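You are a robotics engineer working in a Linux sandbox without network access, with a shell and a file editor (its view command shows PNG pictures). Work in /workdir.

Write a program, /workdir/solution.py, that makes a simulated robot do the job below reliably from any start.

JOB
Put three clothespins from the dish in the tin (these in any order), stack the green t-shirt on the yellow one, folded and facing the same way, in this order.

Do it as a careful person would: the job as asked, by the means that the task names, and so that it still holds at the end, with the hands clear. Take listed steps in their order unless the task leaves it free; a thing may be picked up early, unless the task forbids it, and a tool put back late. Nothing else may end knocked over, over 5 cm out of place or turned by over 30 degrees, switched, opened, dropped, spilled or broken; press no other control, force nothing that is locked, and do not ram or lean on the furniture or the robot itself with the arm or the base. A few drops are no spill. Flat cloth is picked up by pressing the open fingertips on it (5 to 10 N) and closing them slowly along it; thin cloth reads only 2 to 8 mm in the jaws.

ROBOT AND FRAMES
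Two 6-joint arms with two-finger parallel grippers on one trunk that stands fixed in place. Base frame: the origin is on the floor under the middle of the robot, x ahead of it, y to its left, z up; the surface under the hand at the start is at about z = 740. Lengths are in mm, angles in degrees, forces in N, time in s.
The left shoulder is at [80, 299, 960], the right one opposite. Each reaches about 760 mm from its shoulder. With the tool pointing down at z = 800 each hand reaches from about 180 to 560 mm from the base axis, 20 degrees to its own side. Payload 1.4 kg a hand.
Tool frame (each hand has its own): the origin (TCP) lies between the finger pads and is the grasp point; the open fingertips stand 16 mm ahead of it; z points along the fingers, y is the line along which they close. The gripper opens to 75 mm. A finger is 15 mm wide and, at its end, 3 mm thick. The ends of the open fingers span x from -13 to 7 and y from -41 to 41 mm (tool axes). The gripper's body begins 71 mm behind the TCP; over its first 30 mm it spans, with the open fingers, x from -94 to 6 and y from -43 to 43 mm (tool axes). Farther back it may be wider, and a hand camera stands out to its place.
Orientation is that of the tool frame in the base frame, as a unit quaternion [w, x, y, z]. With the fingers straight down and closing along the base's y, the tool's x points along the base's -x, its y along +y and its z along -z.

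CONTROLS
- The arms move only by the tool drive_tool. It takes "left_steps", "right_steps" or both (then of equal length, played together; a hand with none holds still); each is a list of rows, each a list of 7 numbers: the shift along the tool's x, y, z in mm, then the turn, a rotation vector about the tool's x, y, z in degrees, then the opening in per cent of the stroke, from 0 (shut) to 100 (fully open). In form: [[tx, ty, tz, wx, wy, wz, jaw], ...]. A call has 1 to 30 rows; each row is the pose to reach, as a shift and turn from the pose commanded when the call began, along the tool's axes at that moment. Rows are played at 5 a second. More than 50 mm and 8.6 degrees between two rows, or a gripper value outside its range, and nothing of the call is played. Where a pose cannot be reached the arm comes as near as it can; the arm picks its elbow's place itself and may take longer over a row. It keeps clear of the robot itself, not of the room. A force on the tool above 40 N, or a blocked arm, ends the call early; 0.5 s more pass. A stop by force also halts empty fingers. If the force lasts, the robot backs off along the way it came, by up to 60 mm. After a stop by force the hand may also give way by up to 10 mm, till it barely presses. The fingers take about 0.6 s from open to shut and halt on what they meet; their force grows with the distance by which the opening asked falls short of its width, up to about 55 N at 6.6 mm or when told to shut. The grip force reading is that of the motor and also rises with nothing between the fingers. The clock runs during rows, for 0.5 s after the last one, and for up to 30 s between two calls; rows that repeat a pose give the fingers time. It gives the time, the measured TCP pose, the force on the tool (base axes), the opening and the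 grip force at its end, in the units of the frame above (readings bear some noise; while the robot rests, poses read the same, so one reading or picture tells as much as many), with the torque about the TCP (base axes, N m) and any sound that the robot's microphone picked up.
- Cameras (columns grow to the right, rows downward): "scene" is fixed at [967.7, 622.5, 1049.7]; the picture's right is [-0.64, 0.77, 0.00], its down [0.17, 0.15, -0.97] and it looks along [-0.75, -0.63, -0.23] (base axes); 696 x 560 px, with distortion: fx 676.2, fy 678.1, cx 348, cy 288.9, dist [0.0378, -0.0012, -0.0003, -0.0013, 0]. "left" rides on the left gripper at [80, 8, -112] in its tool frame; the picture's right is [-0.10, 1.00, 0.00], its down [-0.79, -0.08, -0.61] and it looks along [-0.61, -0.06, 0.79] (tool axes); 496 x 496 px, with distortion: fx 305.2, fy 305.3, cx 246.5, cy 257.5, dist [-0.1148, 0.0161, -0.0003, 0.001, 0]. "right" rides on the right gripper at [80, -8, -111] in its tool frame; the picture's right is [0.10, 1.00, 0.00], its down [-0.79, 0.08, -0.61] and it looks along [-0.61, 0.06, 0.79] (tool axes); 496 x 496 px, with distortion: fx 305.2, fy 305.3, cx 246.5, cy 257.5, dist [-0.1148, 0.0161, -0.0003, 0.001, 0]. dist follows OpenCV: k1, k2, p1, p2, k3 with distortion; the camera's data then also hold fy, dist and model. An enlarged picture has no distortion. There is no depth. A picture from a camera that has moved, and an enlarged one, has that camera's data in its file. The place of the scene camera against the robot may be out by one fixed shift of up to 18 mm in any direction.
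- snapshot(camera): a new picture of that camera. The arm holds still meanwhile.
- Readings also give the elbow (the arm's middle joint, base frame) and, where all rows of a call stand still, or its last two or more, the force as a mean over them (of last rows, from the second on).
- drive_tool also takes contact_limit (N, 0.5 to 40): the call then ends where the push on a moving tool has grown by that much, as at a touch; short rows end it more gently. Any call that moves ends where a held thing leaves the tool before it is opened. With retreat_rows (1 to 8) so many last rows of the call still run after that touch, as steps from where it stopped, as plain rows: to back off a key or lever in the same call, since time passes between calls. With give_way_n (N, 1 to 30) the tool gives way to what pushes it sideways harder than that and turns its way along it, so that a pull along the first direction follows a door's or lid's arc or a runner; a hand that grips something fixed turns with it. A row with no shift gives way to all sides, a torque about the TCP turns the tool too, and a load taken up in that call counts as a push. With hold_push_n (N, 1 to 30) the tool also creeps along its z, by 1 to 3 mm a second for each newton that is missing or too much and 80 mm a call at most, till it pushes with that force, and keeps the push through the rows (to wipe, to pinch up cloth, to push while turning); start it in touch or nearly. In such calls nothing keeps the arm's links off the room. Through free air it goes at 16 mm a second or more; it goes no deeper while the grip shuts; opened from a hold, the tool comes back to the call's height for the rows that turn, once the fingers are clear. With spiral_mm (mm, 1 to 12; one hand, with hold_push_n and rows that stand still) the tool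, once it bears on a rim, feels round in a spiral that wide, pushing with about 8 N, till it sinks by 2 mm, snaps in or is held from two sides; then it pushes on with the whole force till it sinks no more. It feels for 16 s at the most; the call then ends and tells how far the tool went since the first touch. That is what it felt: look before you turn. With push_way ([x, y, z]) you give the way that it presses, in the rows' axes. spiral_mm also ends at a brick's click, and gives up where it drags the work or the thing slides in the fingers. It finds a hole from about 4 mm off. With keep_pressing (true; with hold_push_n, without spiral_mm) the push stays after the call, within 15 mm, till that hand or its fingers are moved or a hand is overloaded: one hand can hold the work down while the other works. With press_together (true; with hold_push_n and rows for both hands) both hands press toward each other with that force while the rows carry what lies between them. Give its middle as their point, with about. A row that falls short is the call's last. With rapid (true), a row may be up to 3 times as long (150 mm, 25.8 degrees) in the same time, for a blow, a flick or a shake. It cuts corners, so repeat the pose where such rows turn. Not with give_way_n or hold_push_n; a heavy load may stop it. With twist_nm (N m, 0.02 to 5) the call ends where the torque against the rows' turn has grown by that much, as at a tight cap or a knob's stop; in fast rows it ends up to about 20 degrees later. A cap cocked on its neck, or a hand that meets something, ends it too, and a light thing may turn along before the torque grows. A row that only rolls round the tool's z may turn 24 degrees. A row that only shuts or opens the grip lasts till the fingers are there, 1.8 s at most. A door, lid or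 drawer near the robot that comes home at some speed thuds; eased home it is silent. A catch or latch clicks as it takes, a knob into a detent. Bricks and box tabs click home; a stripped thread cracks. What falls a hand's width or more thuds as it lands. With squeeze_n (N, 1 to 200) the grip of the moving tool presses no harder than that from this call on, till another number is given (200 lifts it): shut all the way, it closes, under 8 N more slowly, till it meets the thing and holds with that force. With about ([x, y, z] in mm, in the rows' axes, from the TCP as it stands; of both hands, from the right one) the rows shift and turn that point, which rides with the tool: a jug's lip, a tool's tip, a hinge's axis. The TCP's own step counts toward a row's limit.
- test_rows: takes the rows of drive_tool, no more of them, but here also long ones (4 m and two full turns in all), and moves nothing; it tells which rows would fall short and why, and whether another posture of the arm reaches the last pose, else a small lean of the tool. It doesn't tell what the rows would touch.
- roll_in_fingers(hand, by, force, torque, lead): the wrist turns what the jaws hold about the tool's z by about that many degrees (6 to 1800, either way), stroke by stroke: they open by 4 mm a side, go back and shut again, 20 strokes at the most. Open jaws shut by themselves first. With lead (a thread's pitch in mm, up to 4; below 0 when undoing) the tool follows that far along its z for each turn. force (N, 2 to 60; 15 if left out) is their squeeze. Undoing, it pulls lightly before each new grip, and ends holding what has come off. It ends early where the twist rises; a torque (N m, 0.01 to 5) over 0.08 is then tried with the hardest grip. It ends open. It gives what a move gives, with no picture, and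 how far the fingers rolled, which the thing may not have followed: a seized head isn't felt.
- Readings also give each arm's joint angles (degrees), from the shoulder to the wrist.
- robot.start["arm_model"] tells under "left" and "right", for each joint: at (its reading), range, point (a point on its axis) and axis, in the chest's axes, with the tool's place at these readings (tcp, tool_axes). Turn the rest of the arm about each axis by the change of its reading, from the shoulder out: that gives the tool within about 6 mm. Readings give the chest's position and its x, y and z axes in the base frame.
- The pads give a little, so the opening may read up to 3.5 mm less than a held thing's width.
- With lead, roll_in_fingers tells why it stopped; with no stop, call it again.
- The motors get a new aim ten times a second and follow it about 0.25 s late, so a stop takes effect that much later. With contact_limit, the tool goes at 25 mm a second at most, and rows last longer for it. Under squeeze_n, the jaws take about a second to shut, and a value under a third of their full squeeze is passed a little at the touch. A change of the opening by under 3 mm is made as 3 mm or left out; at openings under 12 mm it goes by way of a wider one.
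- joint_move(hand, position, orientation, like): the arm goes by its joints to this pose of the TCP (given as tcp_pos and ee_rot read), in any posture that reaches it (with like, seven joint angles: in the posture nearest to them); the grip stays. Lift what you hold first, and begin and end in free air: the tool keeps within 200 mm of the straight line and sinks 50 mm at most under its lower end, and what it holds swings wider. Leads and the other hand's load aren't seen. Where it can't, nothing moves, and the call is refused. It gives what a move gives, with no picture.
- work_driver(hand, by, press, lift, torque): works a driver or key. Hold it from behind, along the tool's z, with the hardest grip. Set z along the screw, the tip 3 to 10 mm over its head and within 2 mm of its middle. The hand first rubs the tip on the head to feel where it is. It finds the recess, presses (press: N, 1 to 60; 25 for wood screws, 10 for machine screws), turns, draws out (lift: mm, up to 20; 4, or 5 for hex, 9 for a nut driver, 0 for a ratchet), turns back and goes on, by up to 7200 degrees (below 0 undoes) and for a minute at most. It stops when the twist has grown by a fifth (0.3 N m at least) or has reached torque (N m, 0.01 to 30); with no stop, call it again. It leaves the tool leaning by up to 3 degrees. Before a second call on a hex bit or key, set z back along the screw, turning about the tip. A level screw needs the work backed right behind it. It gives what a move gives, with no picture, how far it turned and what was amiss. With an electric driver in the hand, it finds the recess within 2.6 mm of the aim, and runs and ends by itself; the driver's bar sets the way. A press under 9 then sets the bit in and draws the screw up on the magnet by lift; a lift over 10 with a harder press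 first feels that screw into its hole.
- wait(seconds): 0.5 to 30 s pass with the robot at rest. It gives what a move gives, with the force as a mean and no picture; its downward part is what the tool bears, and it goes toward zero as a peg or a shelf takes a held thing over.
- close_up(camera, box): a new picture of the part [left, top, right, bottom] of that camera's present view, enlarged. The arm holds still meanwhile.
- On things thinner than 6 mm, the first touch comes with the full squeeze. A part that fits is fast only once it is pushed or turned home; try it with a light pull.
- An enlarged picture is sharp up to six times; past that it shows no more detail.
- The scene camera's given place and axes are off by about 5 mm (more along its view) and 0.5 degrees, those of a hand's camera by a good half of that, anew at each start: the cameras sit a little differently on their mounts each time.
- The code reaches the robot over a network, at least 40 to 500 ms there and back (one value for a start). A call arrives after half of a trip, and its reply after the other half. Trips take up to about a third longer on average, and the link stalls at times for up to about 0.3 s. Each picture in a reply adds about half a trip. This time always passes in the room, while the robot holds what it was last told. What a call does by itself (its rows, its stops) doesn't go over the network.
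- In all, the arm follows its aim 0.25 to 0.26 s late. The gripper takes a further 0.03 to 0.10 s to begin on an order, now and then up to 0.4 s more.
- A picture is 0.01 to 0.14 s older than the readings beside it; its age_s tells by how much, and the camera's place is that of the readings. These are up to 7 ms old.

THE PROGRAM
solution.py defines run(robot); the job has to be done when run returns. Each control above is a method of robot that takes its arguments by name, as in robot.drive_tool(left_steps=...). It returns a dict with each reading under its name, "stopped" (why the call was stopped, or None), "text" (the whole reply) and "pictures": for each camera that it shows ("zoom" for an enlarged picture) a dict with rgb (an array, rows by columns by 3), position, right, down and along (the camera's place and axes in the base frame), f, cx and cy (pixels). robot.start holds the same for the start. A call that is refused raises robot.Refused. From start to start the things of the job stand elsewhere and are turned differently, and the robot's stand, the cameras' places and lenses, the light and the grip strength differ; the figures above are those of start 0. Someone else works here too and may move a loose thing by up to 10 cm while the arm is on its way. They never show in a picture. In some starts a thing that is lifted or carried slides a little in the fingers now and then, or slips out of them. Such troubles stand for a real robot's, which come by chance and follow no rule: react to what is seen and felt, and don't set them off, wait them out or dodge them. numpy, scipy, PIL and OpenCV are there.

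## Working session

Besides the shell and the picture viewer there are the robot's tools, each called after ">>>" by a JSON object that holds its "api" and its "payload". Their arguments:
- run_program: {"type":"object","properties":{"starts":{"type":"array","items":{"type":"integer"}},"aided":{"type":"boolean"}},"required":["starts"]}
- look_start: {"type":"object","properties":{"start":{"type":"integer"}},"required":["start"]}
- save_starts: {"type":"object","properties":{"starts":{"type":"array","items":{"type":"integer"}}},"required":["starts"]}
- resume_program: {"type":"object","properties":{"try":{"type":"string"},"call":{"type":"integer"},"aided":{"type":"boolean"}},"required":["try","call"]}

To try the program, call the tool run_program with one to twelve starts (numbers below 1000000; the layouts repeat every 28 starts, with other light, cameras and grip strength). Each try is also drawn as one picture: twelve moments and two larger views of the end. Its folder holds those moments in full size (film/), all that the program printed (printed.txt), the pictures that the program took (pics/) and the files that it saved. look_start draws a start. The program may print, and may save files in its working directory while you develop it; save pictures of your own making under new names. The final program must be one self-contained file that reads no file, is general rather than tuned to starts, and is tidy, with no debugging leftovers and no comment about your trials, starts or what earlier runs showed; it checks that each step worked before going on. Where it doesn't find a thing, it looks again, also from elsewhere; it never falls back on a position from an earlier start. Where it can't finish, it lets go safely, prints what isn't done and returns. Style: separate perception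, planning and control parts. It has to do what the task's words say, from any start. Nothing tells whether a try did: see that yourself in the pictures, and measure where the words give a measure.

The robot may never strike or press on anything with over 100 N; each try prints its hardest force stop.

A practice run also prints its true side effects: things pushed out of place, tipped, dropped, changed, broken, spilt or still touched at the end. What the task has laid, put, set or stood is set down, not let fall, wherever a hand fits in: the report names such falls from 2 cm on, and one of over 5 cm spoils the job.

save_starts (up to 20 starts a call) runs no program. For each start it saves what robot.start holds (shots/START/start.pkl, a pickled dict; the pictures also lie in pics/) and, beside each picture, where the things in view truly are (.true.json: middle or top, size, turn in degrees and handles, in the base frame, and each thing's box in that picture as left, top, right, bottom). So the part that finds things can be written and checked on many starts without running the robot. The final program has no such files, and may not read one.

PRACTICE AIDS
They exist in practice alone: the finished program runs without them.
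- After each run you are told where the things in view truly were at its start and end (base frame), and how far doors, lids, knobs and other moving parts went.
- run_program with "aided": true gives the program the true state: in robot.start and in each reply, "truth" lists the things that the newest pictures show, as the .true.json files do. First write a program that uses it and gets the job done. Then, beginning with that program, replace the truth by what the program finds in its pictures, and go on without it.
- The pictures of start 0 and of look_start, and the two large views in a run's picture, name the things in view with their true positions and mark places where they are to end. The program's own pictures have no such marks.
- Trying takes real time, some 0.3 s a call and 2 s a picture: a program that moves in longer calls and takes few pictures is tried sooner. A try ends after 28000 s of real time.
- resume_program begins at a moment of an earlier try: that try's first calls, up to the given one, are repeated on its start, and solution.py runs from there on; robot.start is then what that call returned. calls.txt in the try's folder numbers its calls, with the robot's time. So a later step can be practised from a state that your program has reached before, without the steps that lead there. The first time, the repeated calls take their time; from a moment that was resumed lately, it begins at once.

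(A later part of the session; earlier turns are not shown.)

>>> {"api": "run_program", "payload": {"starts": [28,29,30,31,32,33,35,37,38,39,43,44], "aided": true}}

```text
start 28: the program ran to its end; ended at 788 s after 498 calls; force stops 0; side effects: none; picture: runs/029_start28/film.png
truly, at the start (base frame, mm): clothespin middle [500.0, 284.0, 752.0], turned -91.0 degrees; wash tin top [382.0, 228.0, 744.0], turned -84.0 degrees; clothespin middle [552.0, 283.0, 752.0], turned -91.0 degrees; clothespin middle [604.0, 283.0, 752.0], turned -91.0 degrees; green t-shirt middle [490.0, -33.0, 775.0], its own corners (two of the hem, then the upper outer ends) [[483.0, -77.0, 741.0], [463.0, -27.0, 742.0], [481.0, 82.0, 741.0], [548.0, -73.0, 741.0]], the middle of its top edge [491.0, -4.0, 796.0], 18% lying open; tin middle [382.0, 228.0, 762.0], turned -84.0 degrees; dish middle [552.0, 283.0, 744.0], turned -91.0 degrees
truly, at the end (base frame, mm): clothespin middle [376.0, 257.0, 752.0], turned 8.0 degrees; clothespin middle [382.0, 204.0, 752.0], turned 7.0 degrees; clothespin middle [380.0, 231.0, 752.0], turned 7.0 degrees; green t-shirt middle [396.0, -411.0, 791.0], its own corners (two of the hem, then the upper outer ends) [[452.0, -370.0, 794.0], [525.0, -416.0, 798.0], [435.0, -409.0, 816.0], [410.0, -333.0, 803.0]], the middle of its top edge [468.0, -398.0, 798.0], 24% lying open; folded yellow t-shirt middle [458.0, -392.0, 771.0], turned -80.0 degrees; folded blue t-shirt middle [457.0, -387.0, 750.0], turned -81.0 degrees; tin middle [382.0, 228.0, 762.0], turned -84.0 degrees; dish middle [552.0, 284.0, 744.0], turned -91.0 degrees
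[43] Trying again: the hand holds no clothespin.
[312] Folding again: the green t-shirt is not square.

start 29: the program ran to its end; ended at 1305 s after 760 calls; force stops 0; side effects: wash tee is still touched; picture: runs/029_start29/film.png
truly, at the start (base frame, mm): clothespin middle [612.0, 227.0, 752.0], turned -111.0 degrees; wash tin top [368.0, 233.0, 744.0], turned -76.0 degrees; clothespin middle [563.0, 245.0, 752.0], turned -111.0 degrees; clothespin middle [515.0, 264.0, 752.0], turned -111.0 degrees; green t-shirt middle [487.0, -29.0, 772.0], its own corners (two of the hem, then the upper outer ends) [[566.0, -25.0, 741.0], [494.0, -34.0, 741.0], [438.0, 69.0, 741.0], [542.0, -106.0, 741.0]], the middle of its top edge [403.0, -7.0, 745.0], 21% lying open; tin middle [368.0, 233.0, 762.0], turned -76.0 degrees; dish middle [563.0, 245.0, 744.0], turned -111.0 degrees; folded yellow t-shirt middle [429.0, -352.0, 771.0], turned -85.0 degrees; folded blue t-shirt middle [430.0, -346.0, 750.0], turned -88.0 degrees
truly, at the end (base frame, mm): green t-shirt middle [436.0, -49.0, 745.0], its own corners (two of the hem, then the upper outer ends) [[624.0, 124.0, 752.0], [668.0, -147.0, 766.0], [322.0, -220.0, 741.0], [272.0, 131.0, 748.0]], the middle of its top edge [254.0, -81.0, 727.0], 87% lying open; dish middle [571.0, 242.0, 744.0], turned -111.0 degrees; tin middle [368.0, 233.0, 762.0], turned -76.0 degrees; washing basket middle [752.0, -400.0, 790.0], turned -83.0 degrees; folded yellow t-shirt middle [418.0, -342.0, 771.0], turned -80.0 degrees; folded blue t-shirt middle [418.0, -333.0, 750.0], turned -83.0 degrees
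[299] Folding again: the green t-shirt is not square.
[497] Folding again: the green t-shirt does not show its collar in the middle.
ns)
                    ~~~~~~~~~~~~~~~~~~~~~^^^^^^^^^^^^^^^^^^^^
  File "solution.py", line 1981, in call
    if s.last['time_s'] - s.start['time_s'] > CAP[0]: raise RuntimeError('time cap')
                                                      ^^^^^^^^^^^^^^^^^^^^^^^^^^^^^^
RuntimeError: time cap

start 30: the program ran to its end; ended at 631 s after 336 calls; force stops 0; side effects: none; picture: runs/029_start30/film.png
truly, at the start (base frame, mm): clothespin middle [611.0, 236.0, 752.0], turned -110.0 degrees; wash tin top [376.0, 273.0, 744.0], turned -86.0 degrees; clothespin middle [562.0, 254.0, 752.0], turned -110.0 degrees; clothespin middle [513.0, 271.0, 752.0], turned -110.0 degrees; green t-shirt middle [493.0, -11.0, 772.0], its own corners (two of the hem, then the upper outer ends) [[414.0, -16.0, 741.0], [486.0, -7.0, 741.0], [542.0, -109.0, 741.0], [438.0, 66.0, 741.0]], the middle of its top edge [577.0, -33.0, 745.0], 20% lying open; tin middle [376.0, 273.0, 762.0], turned -86.0 degrees; dish middle [562.0, 254.0, 744.0], turned -110.0 degrees; folded yellow t-shirt middle [442.0, -362.0, 771.0], turned -90.0 degrees
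truly, at the end (base frame, mm): clothespin middle [365.0, 302.0, 752.0], turned -177.0 degrees; green t-shirt middle [440.0, -355.0, 794.0], its own corners (two of the hem, then the upper outer ends) [[535.0, -290.0, 786.0], [492.0, -406.0, 789.0], [509.0, -402.0, 783.0], [509.0, -316.0, 787.0]], the middle of its top edge [552.0, -380.0, 783.0], 30% lying open; tin middle [376.0, 273.0, 762.0], turned -86.0 degrees; folded yellow t-shirt middle [441.0, -365.0, 771.0], turned -87.0 degrees; folded blue t-shirt middle [443.0, -360.0, 750.0], turned -89.0 degrees; dish middle [578.0, 248.0, 744.0], turned -110.0 degrees

start 31: the program ran to its end; ended at 1302 s after 764 calls; force stops 0; side effects: none; picture: runs/029_start31/film.png
truly, at the start (base frame, mm): clothespin middle [616.0, 262.0, 752.0], turned -79.0 degrees; wash tin top [367.0, 273.0, 744.0], turned -93.0 degrees; clothespin middle [565.0, 252.0, 752.0], turned -79.0 degrees; clothespin middle [514.0, 243.0, 752.0], turned -79.0 degrees; green t-shirt middle [490.0, -33.0, 775.0], its own corners (two of the hem, then the upper outer ends) [[483.0, -77.0, 741.0], [463.0, -27.0, 742.0], [481.0, 82.0, 741.0], [548.0, -73.0, 741.0]], the middle of its top edge [491.0, -4.0, 796.0], 18% lying open; tin middle [367.0, 273.0, 762.0], turned -93.0 degrees; dish middle [565.0, 252.0, 744.0], turned -79.0 degrees
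truly, at the end (base frame, mm): clothespin middle [362.0, 246.0, 752.0], turned -5.0 degrees; clothespin middle [364.0, 300.0, 752.0], turned 177.0 degrees; clothespin middle [364.0, 272.0, 752.0], turned 177.0 degrees; green t-shirt middle [489.0, 11.0, 746.0], its own corners (two of the hem, then the upper outer ends) [[658.0, -141.0, 742.0], [442.0, -39.0, 757.0], [255.0, -24.0, 694.0], [647.0, 185.0, 752.0]], the middle of its top edge [397.0, 168.0, 742.0], 73% lying open; folded yellow t-shirt middle [445.0, -378.0, 771.0], turned -91.0 degrees; dish middle [576.0, 254.0, 744.0], turned -79.0 degrees; folded blue t-shirt middle [444.0, -379.0, 750.0], turned -91.0 degrees; tin middle [367.0, 273.0, 762.0], turned -93.0 degrees; washing basket middle [723.0, -387.0, 790.0], turned -90.0 degrees
[179] Trying again: a move was stopped: stopped in row 7 (right hand): the held thing left the tool; the commanded pose is now the measured one.
[320] Trying again: a pinch caught no cloth.
[517] Folding again: the green t-shirt is not square.
[755] Trying again: the t-shirt does not lie as it should.
[763] Trying again: the t-shirt does not lie as it should.
ns)
                    ~~~~~~~~~~~~~~~~~~~~~^^^^^^^^^^^^^^^^^^^^
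  File "solution.py", line 1981, in call
    if s.last['time_s'] - s.start['time_s'] > CAP[0]: raise RuntimeError('time cap')
                                                      ^^^^^^^^^^^^^^^^^^^^^^^^^^^^^^
RuntimeError: time cap

start 32: the program ran to its end; ended at 1300 s after 827 calls; force stops 0; side effects: none; picture: runs/029_start32/film.png
truly, at the start (base frame, mm): clothespin middle [522.0, 283.0, 752.0], turned -120.0 degrees; wash tin top [384.0, 256.0, 744.0], turned -96.0 degrees; clothespin middle [567.0, 257.0, 752.0], turned -120.0 degrees; clothespin middle [612.0, 231.0, 752.0], turned -120.0 degrees; green t-shirt middle [490.0, -83.0, 775.0], its own corners (two of the hem, then the upper outer ends) [[483.0, -127.0, 741.0], [463.0, -77.0, 742.0], [481.0, 32.0, 741.0], [548.0, -123.0, 741.0]], the middle of its top edge [491.0, -54.0, 796.0], 18% lying open; tin middle [384.0, 256.0, 762.0], turned -96.0 degrees; dish middle [567.0, 257.0, 744.0], turned -120.0 degrees
truly, at the end (base frame, mm): clothespin middle [375.0, 233.0, 752.0], turned 173.0 degrees; clothespin middle [386.0, 288.0, 752.0], turned -7.0 degrees; clothespin middle [383.0, 262.0, 752.0], turned -7.0 degrees; green t-shirt middle [408.0, -65.0, 746.0], its own corners (two of the hem, then the upper outer ends) [[382.0, -177.0, 768.0], [408.0, -313.0, 749.0], [659.0, -86.0, 744.0], [299.0, 143.0, 766.0]], the middle of its top edge [488.0, 101.0, 742.0], 76% lying open; tin middle [384.0, 256.0, 762.0], turned -96.0 degrees; folded yellow t-shirt middle [435.0, -443.0, 771.0], turned -87.0 degrees; dish middle [580.0, 250.0, 744.0], turned -120.0 degrees; folded blue t-shirt middle [437.0, -441.0, 750.0], turned -89.0 degrees; washing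 basket middle [722.0, -429.0, 790.0], turned -94.0 degrees
[299] Folding again: the green t-shirt does not show its collar in the middle.
[600] Folding again: the green t-shirt is not folded to the pile's size.
[758] Trying again: the t-shirt does not lie as it should.
[768] Trying again: the t-shirt does not lie as it should.
[778] Trying again: the t-shirt does not lie as it should.
[788] Trying again: the t-shirt does not lie as it should.
[798] Trying again: the t-shirt does not lie as it should.
[808] Trying again: the t-shirt does not lie as it should.
[818] Trying again: the t-shirt does not lie as it should.
["pictures"][hand]
              ~~~~~~~~~~~~~~~~~~~^^^^^^^^^^^^^
  File "solution.py", line 1981, in call
    if s.last['time_s'] - s.start['time_s'] > CAP[0]: raise RuntimeError('time cap')
                                                      ^^^^^^^^^^^^^^^^^^^^^^^^^^^^^^
RuntimeError: time cap

start 33: the program ran to its end; ended at 531 s after 318 calls; force stops 0; side effects: none; picture: runs/029_start33/film.png
truly, at the start (base frame, mm): clothespin middle [508.0, 284.0, 752.0], turned -98.0 degrees; wash tin top [385.0, 227.0, 744.0], turned -98.0 degrees; clothespin middle [559.0, 277.0, 752.0], turned -98.0 degrees; clothespin middle [610.0, 269.0, 752.0], turned -98.0 degrees; green t-shirt middle [490.0, -33.0, 775.0], its own corners (two of the hem, then the upper outer ends) [[483.0, -77.0, 741.0], [463.0, -27.0, 742.0], [481.0, 82.0, 741.0], [548.0, -73.0, 741.0]], the middle of its top edge [491.0, -4.0, 796.0], 18% lying open; tin middle [385.0, 227.0, 762.0], turned -98.0 degrees; dish middle [559.0, 277.0, 744.0], turned -98.0 degrees
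truly, at the end (base frame, mm): clothespin middle [386.0, 254.0, 752.0], turned 172.0 degrees; clothespin middle [383.0, 225.0, 752.0], turned -7.0 degrees; green t-shirt middle [350.0, -398.0, 786.0], its own corners (two of the hem, then the upper outer ends) [[387.0, -382.0, 787.0], [390.0, -482.0, 788.0], [400.0, -427.0, 782.0], [406.0, -379.0, 786.0]], the middle of its top edge [463.0, -405.0, 792.0], 23% lying open; folded yellow t-shirt middle [451.0, -406.0, 771.0], turned -96.0 degrees; folded blue t-shirt middle [450.0, -410.0, 750.0], turned -96.0 degrees; tin middle [385.0, 227.0, 762.0], turned -98.0 degrees; dish middle [561.0, 276.0, 744.0], turned -98.0 degrees

start 35: the program ran to its end; ended at 470 s after 277 calls; force stops 0; side effects: none; picture: runs/029_start35/film.png
truly, at the start (base frame, mm): clothespin middle [614.0, 397.0, 752.0], turned -76.0 degrees; wash tin top [381.0, 329.0, 744.0], turned -95.0 degrees; clothespin middle [564.0, 384.0, 752.0], turned -76.0 degrees; clothespin middle [513.0, 372.0, 752.0], turned -76.0 degrees; green t-shirt middle [490.0, 67.0, 775.0], its own corners (two of the hem, then the upper outer ends) [[483.0, 23.0, 741.0], [463.0, 73.0, 742.0], [481.0, 182.0, 741.0], [548.0, 27.0, 741.0]], the middle of its top edge [491.0, 96.0, 796.0], 18% lying open; tin middle [381.0, 329.0, 762.0], turned -95.0 degrees; dish middle [564.0, 384.0, 744.0], turned -76.0 degrees; folded yellow t-shirt middle [433.0, -295.0, 771.0], turned -89.0 degrees; folded blue t-shirt middle [432.0, -292.0, 750.0], turned -91.0 degrees
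truly, at the end (base frame, mm): clothespin middle [380.0, 357.0, 752.0], turned -3.0 degrees; clothespin middle [378.0, 331.0, 752.0], turned 176.0 degrees; green t-shirt middle [435.0, -298.0, 795.0], its own corners (two of the hem, then the upper outer ends) [[484.0, -262.0, 784.0], [502.0, -345.0, 786.0], [481.0, -296.0, 784.0], [498.0, -240.0, 783.0]], the middle of its top edge [552.0, -303.0, 772.0], 29% lying open; folded yellow t-shirt middle [433.0, -295.0, 771.0], turned -89.0 degrees; tin middle [381.0, 329.0, 762.0], turned -95.0 degrees; folded blue t-shirt middle [432.0, -292.0, 750.0], turned -91.0 degrees; dish middle [565.0, 385.0, 744.0], turned -76.0 degrees

start 37: the program ran to its end; ended at 574 s after 322 calls; force stops 0; side effects: none; picture: runs/029_start37/film.png
truly, at the start (base frame, mm): clothespin middle [605.0, 306.0, 752.0], turned -118.0 degrees; wash tin top [380.0, 391.0, 744.0], turned -90.0 degrees; clothespin middle [559.0, 331.0, 752.0], turned -118.0 degrees; clothespin middle [513.0, 355.0, 752.0], turned -118.0 degrees; green t-shirt middle [490.0, 93.0, 775.0], its own corners (two of the hem, then the upper outer ends) [[497.0, 137.0, 741.0], [517.0, 87.0, 742.0], [499.0, -23.0, 741.0], [432.0, 132.0, 741.0]], the middle of its top edge [489.0, 63.0, 797.0], 18% lying open; tin middle [380.0, 391.0, 762.0], turned -90.0 degrees; dish middle [559.0, 331.0, 744.0], turned -118.0 degrees; folded yellow t-shirt middle [433.0, -295.0, 771.0], turned -89.0 degrees; folded blue t-shirt middle [432.0, -292.0, 750.0], turned -91.0 degrees
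truly, at the end (base frame, mm): clothespin middle [373.0, 365.0, 752.0], turned 179.0 degrees; clothespin middle [374.0, 418.0, 752.0], turned -180.0 degrees; clothespin middle [373.0, 390.0, 752.0], turned -178.0 degrees; green t-shirt middle [319.0, -300.0, 784.0], its own corners (two of the hem, then the upper outer ends) [[352.0, -287.0, 787.0], [365.0, -346.0, 790.0], [358.0, -282.0, 783.0], [360.0, -249.0, 794.0]], the middle of its top edge [437.0, -296.0, 783.0], 22% lying open; tin middle [380.0, 391.0, 762.0], turned -90.0 degrees; folded yellow t-shirt middle [433.0, -295.0, 771.0], turned -89.0 degrees; folded blue t-shirt middle [432.0, -292.0, 750.0], turned -91.0 degrees; dish middle [559.0, 330.0, 744.0], turned -118.0 degrees

start 38: the program ran to its end; ended at 1301 s after 800 calls; force stops 0; side effects: none; picture: runs/029_start38/film.png
truly, at the start (base frame, mm): clothespin middle [566.0, 397.0, 752.0], turned -104.0 degrees; wash tin top [390.0, 404.0, 744.0], turned -93.0 degrees; clothespin middle [616.0, 384.0, 752.0], turned -104.0 degrees; clothespin middle [515.0, 409.0, 752.0], turned -104.0 degrees; green t-shirt middle [490.0, 93.0, 775.0], its own corners (two of the hem, then the upper outer ends) [[497.0, 137.0, 741.0], [517.0, 87.0, 742.0], [499.0, -23.0, 741.0], [432.0, 132.0, 741.0]], the middle of its top edge [489.0, 63.0, 797.0], 18% lying open; tin middle [390.0, 404.0, 762.0], turned -93.0 degrees; folded yellow t-shirt middle [444.0, -311.0, 771.0], turned -81.0 degrees; folded blue t-shirt middle [443.0, -302.0, 750.0], turned -83.0 degrees
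truly, at the end (base frame, mm): clothespin middle [380.0, 381.0, 752.0], turned 175.0 degrees; clothespin middle [387.0, 408.0, 752.0], turned -4.0 degrees; green t-shirt middle [440.0, -315.0, 798.0], its own corners (two of the hem, then the upper outer ends) [[509.0, -259.0, 788.0], [521.0, -327.0, 792.0], [515.0, -363.0, 791.0], [511.0, -333.0, 807.0]], the middle of its top edge [553.0, -289.0, 783.0], 27% lying open; folded yellow t-shirt middle [444.0, -311.0, 771.0], turned -81.0 degrees; folded blue t-shirt middle [443.0, -302.0, 750.0], turned -83.0 degrees; washing basket middle [742.0, -316.0, 790.0], turned -86.0 degrees; tin middle [390.0, 404.0, 762.0], turned -93.0 degrees; dish middle [571.0, 395.0, 744.0], turned -104.0 degrees
[295] Folding again: the green t-shirt is not folded to the pile's size.
[441] Folding again: the green t-shirt is not smooth.
["pictures"][hand]
              ~~~~~~~~~~~~~~~~~~~^^^^^^^^^^^^^
  File "solution.py", line 1981, in call
    if s.last['time_s'] - s.start['time_s'] > CAP[0]: raise RuntimeError('time cap')
                                                      ^^^^^^^^^^^^^^^^^^^^^^^^^^^^^^
RuntimeError: time cap

start 39: the program ran to its end; ended at 814 s after 508 calls; force stops 0; side effects: none; picture: runs/029_start39/film.png
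truly, at the start (base frame, mm): clothespin middle [595.0, 370.0, 752.0], turned -93.0 degrees; wash tin top [380.0, 370.0, 744.0], turned -90.0 degrees; clothespin middle [491.0, 376.0, 752.0], turned -93.0 degrees; clothespin middle [543.0, 373.0, 752.0], turned -93.0 degrees; green t-shirt middle [490.0, 93.0, 775.0], its own corners (two of the hem, then the upper outer ends) [[497.0, 137.0, 741.0], [517.0, 87.0, 742.0], [499.0, -23.0, 741.0], [432.0, 132.0, 741.0]], the middle of its top edge [489.0, 63.0, 797.0], 18% lying open; tin middle [380.0, 370.0, 762.0], turned -90.0 degrees; dish middle [543.0, 373.0, 744.0], turned -93.0 degrees; folded yellow t-shirt middle [430.0, -270.0, 771.0], turned -86.0 degrees; folded blue t-shirt middle [430.0, -265.0, 750.0], turned -88.0 degrees
truly, at the end (base frame, mm): clothespin middle [371.0, 347.0, 752.0], turned 177.0 degrees; clothespin middle [378.0, 373.0, 752.0], turned 0.0 degrees; green t-shirt middle [400.0, -266.0, 798.0], its own corners (two of the hem, then the upper outer ends) [[506.0, -217.0, 792.0], [510.0, -287.0, 789.0], [458.0, -305.0, 800.0], [444.0, -224.0, 805.0]], the middle of its top edge [490.0, -281.0, 816.0], 25% lying open; tin middle [383.0, 374.0, 762.0], turned -91.0 degrees; folded yellow t-shirt middle [430.0, -270.0, 771.0], turned -86.0 degrees; folded blue t-shirt middle [430.0, -265.0, 750.0], turned -88.0 degrees; dish middle [559.0, 370.0, 744.0], turned -94.0 degrees
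[236] Trying again: a hand does not reach its place on the t-shirt.

start 43: the program ran to its end; ended at 1082 s after 645 calls; force stops 0; side effects: none; picture: runs/029_start43/film.png
truly, at the start (base frame, mm): clothespin middle [620.0, 131.0, 752.0], turned -97.0 degrees; wash tin top [390.0, 161.0, 744.0], turned -95.0 degrees; clothespin middle [568.0, 137.0, 752.0], turned -97.0 degrees; clothespin middle [517.0, 143.0, 752.0], turned -97.0 degrees; green t-shirt middle [487.0, -129.0, 772.0], its own corners (two of the hem, then the upper outer ends) [[566.0, -125.0, 741.0], [494.0, -134.0, 741.0], [438.0, -31.0, 741.0], [542.0, -206.0, 741.0]], the middle of its top edge [403.0, -107.0, 745.0], 21% lying open; tin middle [390.0, 161.0, 762.0], turned -95.0 degrees; dish middle [568.0, 137.0, 744.0], turned -97.0 degrees
truly, at the end (base frame, mm): clothespin middle [385.0, 161.0, 752.0], turned -4.0 degrees; wash tin top [390.0, 161.0, 744.0], turned -95.0 degrees; clothespin middle [380.0, 133.0, 752.0], turned 175.0 degrees; clothespin middle [375.0, 194.0, 772.0], turned 174.0 degrees; green t-shirt middle [417.0, -494.0, 799.0], its own corners (two of the hem, then the upper outer ends) [[487.0, -449.0, 790.0], [448.0, -564.0, 806.0], [502.0, -519.0, 785.0], [449.0, -449.0, 805.0]], the middle of its top edge [521.0, -493.0, 783.0], 23% lying open; folded yellow t-shirt middle [446.0, -489.0, 771.0], turned -86.0 degrees; folded blue t-shirt middle [447.0, -490.0, 750.0], turned -86.0 degrees; tin middle [390.0, 161.0, 762.0], turned -95.0 degrees
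[29] Trying again: a move was stopped: stopped in row 6 (left hand): the held thing left the tool; the commanded pose is now the measured one.
[371] Folding again: the green t-shirt is not square.

start 44: the program ran to its end; ended at 1301 s after 711 calls; force stops 0; side effects: wash tee is still touched; picture: runs/029_start44/film.png
truly, at the start (base frame, mm): clothespin middle [569.0, 184.0, 752.0], turned -97.0 degrees; wash tin top [387.0, 183.0, 744.0], turned -91.0 degrees; clothespin middle [517.0, 190.0, 752.0], turned -97.0 degrees; clothespin middle [620.0, 177.0, 752.0], turned -97.0 degrees; green t-shirt middle [487.0, -79.0, 772.0], its own corners (two of the hem, then the upper outer ends) [[566.0, -75.0, 741.0], [494.0, -84.0, 741.0], [438.0, 19.0, 741.0], [542.0, -156.0, 741.0]], the middle of its top edge [403.0, -57.0, 745.0], 21% lying open; tin middle [387.0, 183.0, 762.0], turned -91.0 degrees; dish middle [569.0, 184.0, 744.0], turned -97.0 degrees
truly, at the end (base frame, mm): clothespin middle [385.0, 154.0, 752.0], turned -1.0 degrees; clothespin middle [383.0, 208.0, 752.0], turned -179.0 degrees; clothespin middle [383.0, 181.0, 752.0], turned -179.0 degrees; green t-shirt middle [350.0, -146.0, 751.0], its own corners (two of the hem, then the upper outer ends) [[311.0, 84.0, 747.0], [357.0, 61.0, 741.0], [421.0, -271.0, 741.0], [491.0, -191.0, 744.0]], the middle of its top edge [342.0, -250.0, 772.0], 37% lying open; tin middle [387.0, 183.0, 762.0], turned -91.0 degrees; dish middle [570.0, 183.0, 744.0], turned -97.0 degrees
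[58] Trying again: the hand holds no clothespin.
[495] Folding again: the green t-shirt is not square.
[620] Trying again: the t-shirt slipped out of a hand.
[666] Trying again: the t-shirt's lowest corner was not caught.
ns)
                    ~~~~~~~~~~~~~~~~~~~~~^^^^^^^^^^^^^^^^^^^^
  File "solution.py", line 1981, in call
    if s.last['time_s'] - s.start['time_s'] > CAP[0]: raise RuntimeError('time cap')
                                                      ^^^^^^^^^^^^^^^^^^^^^^^^^^^^^^
RuntimeError: time cap
```

```bash
cd /workdir; for s in 28 29 30 31 32 33 35 37 38 39 43 44; do echo "== $s: $(grep -h '^HOLD' runs/029_start$s/log.txt | cut -c6- | tr '\n' ' ')"; grep -hE '^(SHAPE|EDGE|CHECK|STROKE)' runs/029_start$s/log.txt | sed 's/pile \[.*//' | cut -c1-130 | awk '/STROKE/{exit} {print}' | tr '\n' ' ' | sed 's/SWAY[^E]*/\n/g'; done; cat tools/folds.py; cat tools/seq.py
```

```text
== 28: None hem diagonal sleeves hem None hem 
EDGE 11.9 [-5.9 -2.4] [217. 207.]  SHAPE [68. 69. 23. 48.] [217.  205.9] turn -2 jut 6.6 fill 0.86 print 2936.0 [-42.7 -10. ] SHAPE [ 51. 126.  18.  64.] [219.8 201.7] turn -7 jut 18.9 fill 0.87 print 2996.0 [-41.5 -13.5] CHECK the green t-shirt is not square 
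EDGE 14.8 [ -8.5 -11.2] [216.5 187.6]  SHAPE [50. 47. 35. 18.] [216.6 187.4] turn 1 jut 6.2 fill 0.91 print 2796.0 [-44.5  -2.9] SHAPE [46. 61. 27. 17.] [217.5 185.6] turn -1 jut 9.1 fill 0.91 print 2892.0 [-43.9  -2.7] CHECK None 
== 29: None corner sleeves hem sleeves hem None None sleeves hem None None None corner sleeves sleeves None corner sleeves hem 
EDGE 6.7 [1.  4.7] [217.6 191.3]  SHAPE [52. 94. 46. 63.] [216.  189.2] turn -3 jut 14.2 fill 0.89 print 2668.0 [-38.2 -13.3] CHECK the green t-shirt is not square 
EDGE 13.5 [-2.1 12.9] [232.6 187.8]  SHAPE [ 7. 75. 37. 91.] [229.9 187.3] turn -2 jut 11.3 fill 0.9 print 2776.0 [-14.9  -5.8] CHECK the green t-shirt does not show its collar in the middle 
== 30: None corner sleeves hem 
EDGE 19.3 [ 1.9 10.2] [222.  207.3]  SHAPE [ 57.  52. -14.  27.] [220.7 203.3] turn -4 jut 7.9 fill 0.91 print 3356.0 [-32.9   0. ] SHAPE [42. 48. -7. 35.] [221.9 199.5] turn -3 jut 7.2 fill 0.91 print 3280.0 [-30.6   3.9] CHECK None 
== 31: None hem corner hem corner sleeves hem corner hem hem diagonal sleeves hem None None corner hem diagonal hem None corner hem 
EDGE 13.6 [ 3.5 -8.5] [222.1 178.9]  SHAPE [ 52. 135.  43.  67.] [225.6 176. ] turn -2 jut 20.3 fill 0.86 print 2708.0 [-50.4  -5.4] CHECK the green t-shirt is not square 
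== 32: None sleeves hem sleeves hem None None None hem corner sleeves hem None sleeves diagonal sleeves corner sleeves 
EDGE 11.7 [-0.3 -2.7] [218.1 207.1]  SHAPE [52. 54. 11. 82.] [216.  198.3] turn -5 jut 8.0 fill 0.91 print 3076.0 [-23.8 -14.4] SHAPE [79. 66. 44. 93.] [209.1 197.4] turn -9 jut 8.0 fill 0.87 print 2696.0 [-28.3 -19.5] CHECK the green t-shirt does not show its collar in the middle 
EDGE 9.9 [ 1.4 -1.6] [212.1 196.6]  SHAPE [64. 30. 17. 22.] [213.1 190.7] turn -3 jut 3.5 fill 0.94 print 3004.0 [-37.8   0.3] SHAPE [92. 55. 41. 33.] [206.1 189.6] turn -10 jut 4.4 fill 0.89 print 2724.0 [-44.2  -6.9] CHECK the green t-shirt is not folded to the pile's size 
== 33: None hem corner hem 
EDGE 8.5 [-4.8 -0.9] [236.3 186. ]  SHAPE [ 29.  71. -16.  55.] [236.3 186. ] turn 0 jut 10.6 fill 0.91 print 3388.0 [-31.5  11.5] SHAPE [27. 74.  6. 56.] [235.7 184. ] turn -2 jut 11.0 fill 0.92 print 3136.0 [-32.1  11.8] CHECK None 
== 35: None corner sleeves hem 
EDGE 6.5 [ 0.5 -5.5] [224.5 191. ]  SHAPE [14. 53. 21. 62.] [225.8 185.5] turn -4 jut 7.9 fill 0.9 print 2956.0 [-23.2  -9.1] CHECK None 
== 37: None None hem corner sleeves hem 
EDGE 11.8 [-0.9  2.6] [239.2 170.5]  SHAPE [78. 63. 33. 31.] [240.4 169.6] turn -1 jut 9.4 fill 0.93 print 2820.0 [-34.9  -6.6] CHECK None 
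== 38: None hem corner hem sleeves hem None hem None hem corner corner hem None hem None corner sleeves hem 
EDGE 17.0 [-7.5 -3. ] [225.2 217. ]  SHAPE [114.  48.  19.  33.] [224.3 217.4] turn 1 jut 6.2 fill 0.9 print 2984.0 [-36.6   7. ] CHECK the green t-shirt is not folded to the pile's size 
EDGE 13.6 [-11.4   4.3] [233.3 195.8]  SHAPE [32. 73. 91. 44.] [237.  191.9] turn -3 jut 10.6 fill 0.85 print 2156.0 [-30.4  -9.3] CHECK the green t-shirt is not smooth 
== 39: None None hem corner hem None hem corner sleeves diagonal sleeves hem 
EDGE 9.4 [-3.4  2.7] [217. 200.]  SHAPE [67. 62. 18. 26.] [212.1 189.3] turn -6 jut 9.3 fill 0.93 print 2996.0 [-45.2  -5.6] CHECK None 
== 43: None None hem diagonal sleeves hem None None corner sleeves hem 
EDGE 10.3 [-4.9 10. ] [232.1 188.4]  SHAPE [ 3. 36. 32. 40.] [229.9 188.1] turn 2 jut 4.4 fill 0.93 print 2836.0 [-29.9   8.3] SHAPE [33. 99. 37. 39.] [237.2 188.2] turn 0 jut 14.8 fill 0.9 print 2780.0 [-34.7   8.2] CHECK the green t-shirt is not square 
EDGE 9.3 [4.3 5.6] [237.5 196.4]  SHAPE [12. 60. 23. 57.] [232.1 188. ] turn -7 jut 9.0 fill 0.91 print 2932.0 [-21.5  12. ] SHAPE [31. 60. 14. 60.] [236.8 188.5] turn -10 jut 9.0 fill 0.91 print 3040.0 [-22.4  12.7] CHECK None 
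== 44: None hem sleeves sleeves corner hem corner sleeves corner sleeves hem corner hem None hem None corner None None None 
EDGE 16.0 [-6.4 -1. ] [231.6 219. ]  SHAPE [119. 238.  44.  31.] [231.8 218.8] turn -1 jut 35.7 fill 0.82 print 2696.0 [-39.7  -6.6] CHECK the green t-shirt is not square 
"""folds.py out RUN...: per fold attempt: flat, hem corners folded, strip, packet, hang, stack views"""
import sys,glob,cv2,re,numpy as np; sys.path.insert(0,'/workdir/tools'); from mont import mont
ims=[];L=[]
key=lambda f:int(re.search(r'(\d+)',f.split('/')[-1]).group(1))
for R in sys.argv[2:]:
    F=sorted(glob.glob(R+'/top*.jpg')+glob.glob(R+'/z*.jpg'),key=key)
    H=[i for i,f in enumerate(F) if 'fold_sides' in f]
    for n,h in enumerate(H):
        G=F[h:(H[n+1]-1 if n+1<len(H) else None)]
        first=lambda t:([f for f in G if re.search(t,f)] or [None])[0]
        for f in [F[h-1],F[h],first('fold_hem'),first(r'top\d+_stack'),first('hang'),first('pile0'),first('pile1')]:
            im=cv2.imread(f) if f else np.zeros((280,280,3),np.uint8)
            if f and '/top' in f: im=im[30:,15:-15]
            k=280/im.shape[0]; im=cv2.resize(im,None,fx=k,fy=k,interpolation=cv2.INTER_AREA); c=im.shape[1]//2
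            ims.append(im[:,max(c-140,0):c+140]); L.append(R.split('start')[1]+' '+(f.split('/')[-1][:-4] if f else ''))
mont(ims,sys.argv[1],7,1.0,L)
"""seq.py out size RUN...: the looks of each try with the hold chosen"""
import sys,glob,cv2,re; sys.path.insert(0,'/workdir/tools'); from mont import mont
ims=[];L=[]; S=int(sys.argv[2])
key=lambda f:int(re.search(r'(\d+)',f.split('/')[-1]).group(1))
for R in sys.argv[3:]:
    info={}; cur=None
    for l in open(R+'/log.txt'):
        w=l.split()
        if not w: continue
        if w[0]=='LOOK' and w[1]!='none': cur=int(w[1]); info[cur]='#'+w[4]
        elif cur and w[0]=='HOLD': info[cur]+=' '+w[1]
        elif cur and w[0]=='TAUT': info[cur]+=' '+w[1]
        elif cur and w[0]=='PRINT' and 'stack' not in l: info[cur]+=' !'
    for f in sorted(glob.glob(R+'/top*.jpg'),key=key):
        ims.append(cv2.resize(cv2.imread(f)[20:],(S,S*300//320),interpolation=cv2.INTER_AREA)); L.append(f"{R.split('start')[1]}/{key(f)} {info.get(key(f),'')}")
mont(ims,sys.argv[1],1980//S,1.0,L)
```

```bash
cd /workdir && timeout 100 python3 tools/folds.py v/f1.jpg runs/029_start28 runs/029_start29 runs/029_start31 runs/029_start32; timeout 100 python3 tools/folds.py v/f2.jpg runs/029_start38 runs/029_start39 runs/029_start43 runs/029_start44
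```

```text
(no output)
```

View /workdir/v/f1.jpg

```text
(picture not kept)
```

View /workdir/v/f2.jpg

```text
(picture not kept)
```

```bash
cd /workdir && timeout 100 python3 tools/seq.py v/s1.jpg 220 runs/029_start29 runs/029_start31; timeout 100 python3 tools/seq.py v/s2.jpg 220 runs/029_start32 runs/029_start44; cat src/30_ground.py
```

```text
# ----------------------------------------------------------------------------
# Perception: the shirt as seen from above
# ----------------------------------------------------------------------------

CELL = 2.0
GRID_ORIGIN = np.array([120.0, -660.0])
GRID = np.moveaxis(np.mgrid[0:410, 0:660], 0, -1) * CELL + GRID_ORIGIN


def grid_points(cells):
    """Places on the table of cells given as (column, row)."""
    return np.asarray(cells)[..., ::-1] * CELL + GRID_ORIGIN


def grid_cells(points):
    return ((np.asarray(points) - GRID_ORIGIN) / CELL)[..., ::-1]


def grid_values(field, points):
    cells = np.round(grid_cells(points)).astype(int)
    return field[np.clip(cells[..., 1], 0, field.shape[0] - 1), np.clip(cells[..., 0], 0, field.shape[1] - 1)]


def from_above(view, image, z):
    """A picture or mask laid on the grid, as if all that it shows lay at one height."""
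    points = np.dstack([GRID, np.full(GRID.shape[:2], z)])
    pixels = view.pixels(points).astype(np.float32)
    pixels[(points - view.position) @ view.frame[:, 2] < 30] = -9
    return cv2.remap(image.astype(np.float32), pixels[..., 0], pixels[..., 1], cv2.INTER_LINEAR)


def vote(views, masks, z):
    """For each cell of the grid, the share of the views that have it in each of their masks, and whether any shows it.

    The nearest cameras count the most.
    """
    votes, seen = 0, 0
    for view in views:
        layers = from_above(view, np.dstack([view.clear, *masks(view)]), z)
        weight = (layers[..., 0] > 0.99) * np.exp(-np.linalg.norm(GRID - view.position[:2], axis=-1) / 70)
        votes, seen = votes + weight * np.moveaxis(layers[..., 1:], -1, 0), seen + weight
    return votes / np.maximum(seen, 1e-30), seen > 0


def find_shirt(views, z):
    """The silhouette of the shirt on a level plane, or None."""
    (cloth, emblem), seen = vote(views, shirt_masks, z)
    parts = blobs(grown(shrunk(cloth > 0.6, 2), 2), 1500)
    if not parts:
        return None
    mask = filled(shrunk(grown(parts[0], 2), 2))
    return Silhouette(mask, mask & (emblem > 0.5), ~seen)


class Silhouette:
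    """The shirt on the grid, with its red print and the cells that no view showed."""

    def __init__(self, mask, emblem, unseen):
        self.mask, self.emblem, self.unseen = mask, emblem, unseen
        self.area = mask.sum() * CELL ** 2
        self.middle = GRID[mask].mean(0)
        self.outline = grid_points(outline_of(mask))
        inner, outer = (cv2.distanceTransform(np.uint8(part), cv2.DIST_L2, 5) for part in (mask, ~mask))
        self.depth = cv2.GaussianBlur((inner - outer) * CELL, (0, 0), 1.5).astype(float)

    def tip(self, direction):
        """The outline's farthest point in a direction."""
        return self.outline[(self.outline @ direction).argmax()]

    def inside(self, tip, distance):
        """The place that lies deepest in the cloth at some distance from a tip."""
        ring = tip + distance * np.array([heading(a) for a in range(0, 360, 5)])
        return ring[grid_values(self.depth, ring).argmax()]

    def edge(self, start, way):
        """Where a line from a place on the shirt leaves it."""
        line = start + way * np.arange(300)[:, None]
        on_cloth = line[grid_values(self.mask, line)]
        if not len(on_cloth):
            raise Failure("the t-shirt does not lie as it should")
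        return on_cloth[-1]

    def section(self, start, way):
        """The middle and the length of the shirt's cut along a line."""
        ends = [self.edge(start, way * side) for side in (1, -1)]
        return np.mean(ends, axis=0), float(np.linalg.norm(ends[0] - ends[1]))

    def distances(self, points):
        """How far inside of the outline some places lie."""
        return map_coordinates(self.depth, grid_cells(points).T[::-1], order=1, mode="nearest")

    def jutting(self, yaw):
        """How far the outline stands out, at the most, from the straight lines along its four sides."""
        farthest = 0.0
        for side in range(4):
            out, sideways = ((GRID[self.mask] - self.middle) @ heading(yaw + 90 * side + more) for more in (0, 90))
            places = np.linspace(*np.percentile(sideways, (8, 92)), 30)
            profile = np.array([out[np.abs(sideways - place) < 3].max() for place in places])
            line = least_squares(lambda x: soft(profile - x[0] - x[1] * places, 3.0), [np.median(profile), 0]).x
            farthest = max(farthest, (profile - line[0] - line[1] * places).max())
        return float(farthest)

    def print_area(self):
        return self.emblem.sum() * CELL ** 2

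    def shift_in(self, view, spot, z):
        """How far the outline round a spot lies from where it was, by a view from close by.

        A stretched arm sags, so that the table seems higher; a slanting view takes much of the shift for that.
        """
        rows, columns = np.nonzero(shirt_rim(view)[1])
        rays = view.rays(np.column_stack([columns, rows]))[::3] if len(rows) else np.zeros((0, 3))
        rays = rays[np.linalg.norm(view.hit(rays, z) - spot, axis=1) < 85]
        if len(rays) < 20:
            return np.zeros(3)
        shifts = np.moveaxis(np.mgrid[-30:31:2, -30:31:2], 0, -1).reshape(-1, 2).astype(float)
        play = np.interp(np.linalg.norm(spot - arm_base(view.hand)), (400, 650), (0.3, 1.5))
        fits = []
        for rise in range(-6, 25, 2):
            misfit = np.minimum(np.abs(grid_values(self.depth, view.hit(rays, z + rise) - shifts[:, None])), 14).mean(1)
            misfit += np.hypot(np.linalg.norm(shifts, axis=1), rise / play) / 12
            fits.append((misfit.min(), *shifts[misfit.argmin()], rise))
        return np.array(min(fits)[1:])

    def box(self, yaw):
        """The box round the shirt, with small peaks left out."""
        axes = np.array([heading(yaw), heading(yaw + 90)])
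        least, most = np.percentile(self.outline @ axes.T, (2, 98), axis=0)
        return Box((least + most) / 2 @ axes, yaw, most - least, None)


SHIRT_LENGTH = 425.0
HALF_SHIRT = np.array([(16, 0), (0, 55), (38, 152), (65, 222), (165, 192), (165, 152), (SHIRT_LENGTH, 146)], float)


def shirt_outline(spacing):
    """Evenly spaced points round the flat shirt, along and across from its collar."""
    corners = np.concatenate([HALF_SHIRT, HALF_SHIRT[::-1] * [1, -1]])
    lengths = np.append(0, np.cumsum(np.linalg.norm(np.diff(corners, axis=0), axis=1)))
    return np.column_stack([np.interp(np.arange(0, lengths[-1], spacing), lengths, part) for part in corners.T])


class Flat(namedtuple("Flat", "collar yaw")):
    """The place of a shirt that lies flat; yaw points from its collar to its hem."""

    OUTLINE = shirt_outline(15.0)

    def axes(self):
        return np.array([heading(self.yaw), heading(self.yaw + 90)])

    def place(self, along, across):
        return self.collar + np.array([along, across]) @ self.axes()

    def outline(self):
        return self.collar + self.OUTLINE @ self.axes()

    def corner(self, shirt, part, side):
        """The tip of a sleeve or a corner of the hem, on the left (1) or the right (-1) side."""
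        place, way = {"sleeve": ((80, 215), (-0.4, 1.0)), "hem": ((SHIRT_LENGTH, 146), (1.0, 0.8))}[part]
        near = shirt.outline[np.linalg.norm(shirt.outline - self.place(place[0], side * place[1]), axis=1) < 110]
        if not len(near):
            raise Failure("the t-shirt does not lie as it should")
        return near[(near @ (np.multiply(way, (1, side)) @ self.axes())).argmax()]


def fit_flat(shirt, start=0.0, yaws=range(0, 360, 20)):
    """The flat shirt whose outline, from a start below the collar on, fits a silhouette best, and its mean misfit."""
    part = Flat.OUTLINE[:, 0] >= start

    def misfit(x):
        return shirt.distances(Flat(x[:2], x[2]).outline()[part])

    fits = []
    for yaw in yaws:
        hem = shirt.tip(heading(yaw)) @ heading(yaw) - 10
        body = shirt.outline[shirt.outline @ heading(yaw) > hem - 120] @ heading(yaw + 90)
        collar = heading(yaw) * (hem - SHIRT_LENGTH) + heading(yaw + 90) * (body.min() + body.max()) / 2
        x = least_squares(lambda x: soft(misfit(x), 8.0), [*collar, yaw], x_scale=[3, 3, 1], max_nfev=25).x
        fits.append((Flat(x[:2], wrap(x[2])), float(np.abs(misfit(x)).mean())))
    return min(fits, key=lambda fit: fit[1])


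HALF_NECK = np.array([(13, 0), (12, 20), (7, 38), (1, 55), (10, 72), (20, 88), (30, 105)], float)


def find_neck(shirt, flat):
    """How far to the left of the outline's middle the neck lies; the two layers may have slid on each other."""
    shape = np.concatenate([HALF_NECK, HALF_NECK[1:] * [1, -1]])
    along, across = flat.axes()
    ahead = (shirt.tip(-along) - flat.collar) @ along

    def misfit(x):
        points = flat.place(*x[:2]) + shape @ [heading(flat.yaw + x[2]), heading(flat.yaw + x[2] + 90)]
        return np.append(soft(shirt.distances(points), 5.0), x[2] / 3)

    fits = (least_squares(misfit, [ahead, side, 0.0], bounds=([-np.inf, -55, -20], [np.inf, 55, 20]), max_nfev=25)
            for side in (-40, -20, 0, 20, 40))
    return float(min(fits, key=lambda fit: fit.cost).x[1])


# ----------------------------------------------------------------------------
# Perception: the shirt as it hangs
# ----------------------------------------------------------------------------

def lowest_height(view, holder):
    """How far down the shirt hangs from a hand, by one view from the side; None if it is not in view."""
    across = np.append(normal_of(unit(holder[:2] - view.position[:2])), 0.0)
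    drop, side = np.mgrid[0:640:3, -150:150:3]
    points = holder + side[..., None] * across - drop[..., None] * UP
    parts = blobs(sample(view, shirt_masks(view)[0], points), 60)
    return points[parts[0], 2].min() if parts else None


def lowest_corner(views, holder, height, depth):
    """The place some way above the lowest point of the hanging shirt, carved out by several views, or None."""
    offsets = np.moveaxis(np.mgrid[-140:140:4, -140:140:4, -64:100:4], 0, -1)
    points = at_height(holder, height) + offsets
    solid, seen = np.ones(points.shape[:3], bool), np.zeros(points.shape[:3], int)
    for view in views:
        clear = sample(view, view.clear, points)
        solid &= sample(view, grown(shirt_masks(view)[0], 3), points) | ~clear
        seen += clear
    cloud = points[solid & (seen == len(views))]
    if len(cloud) < 60:
        return None
    cloud = cloud[np.argsort(cloud[:, 2], kind="stable")]
    tip = cloud[5:25][np.linalg.norm(cloud[5:25, None] - cloud[:40], axis=-1).sum(1).argmin()]
    near = cloud[(np.linalg.norm(cloud[:, :2] - tip[:2], axis=1) < 28) & (cloud[:, 2] < tip[2] + depth)]
    return at_height(near.mean(0), tip[2] + depth - 6)
```

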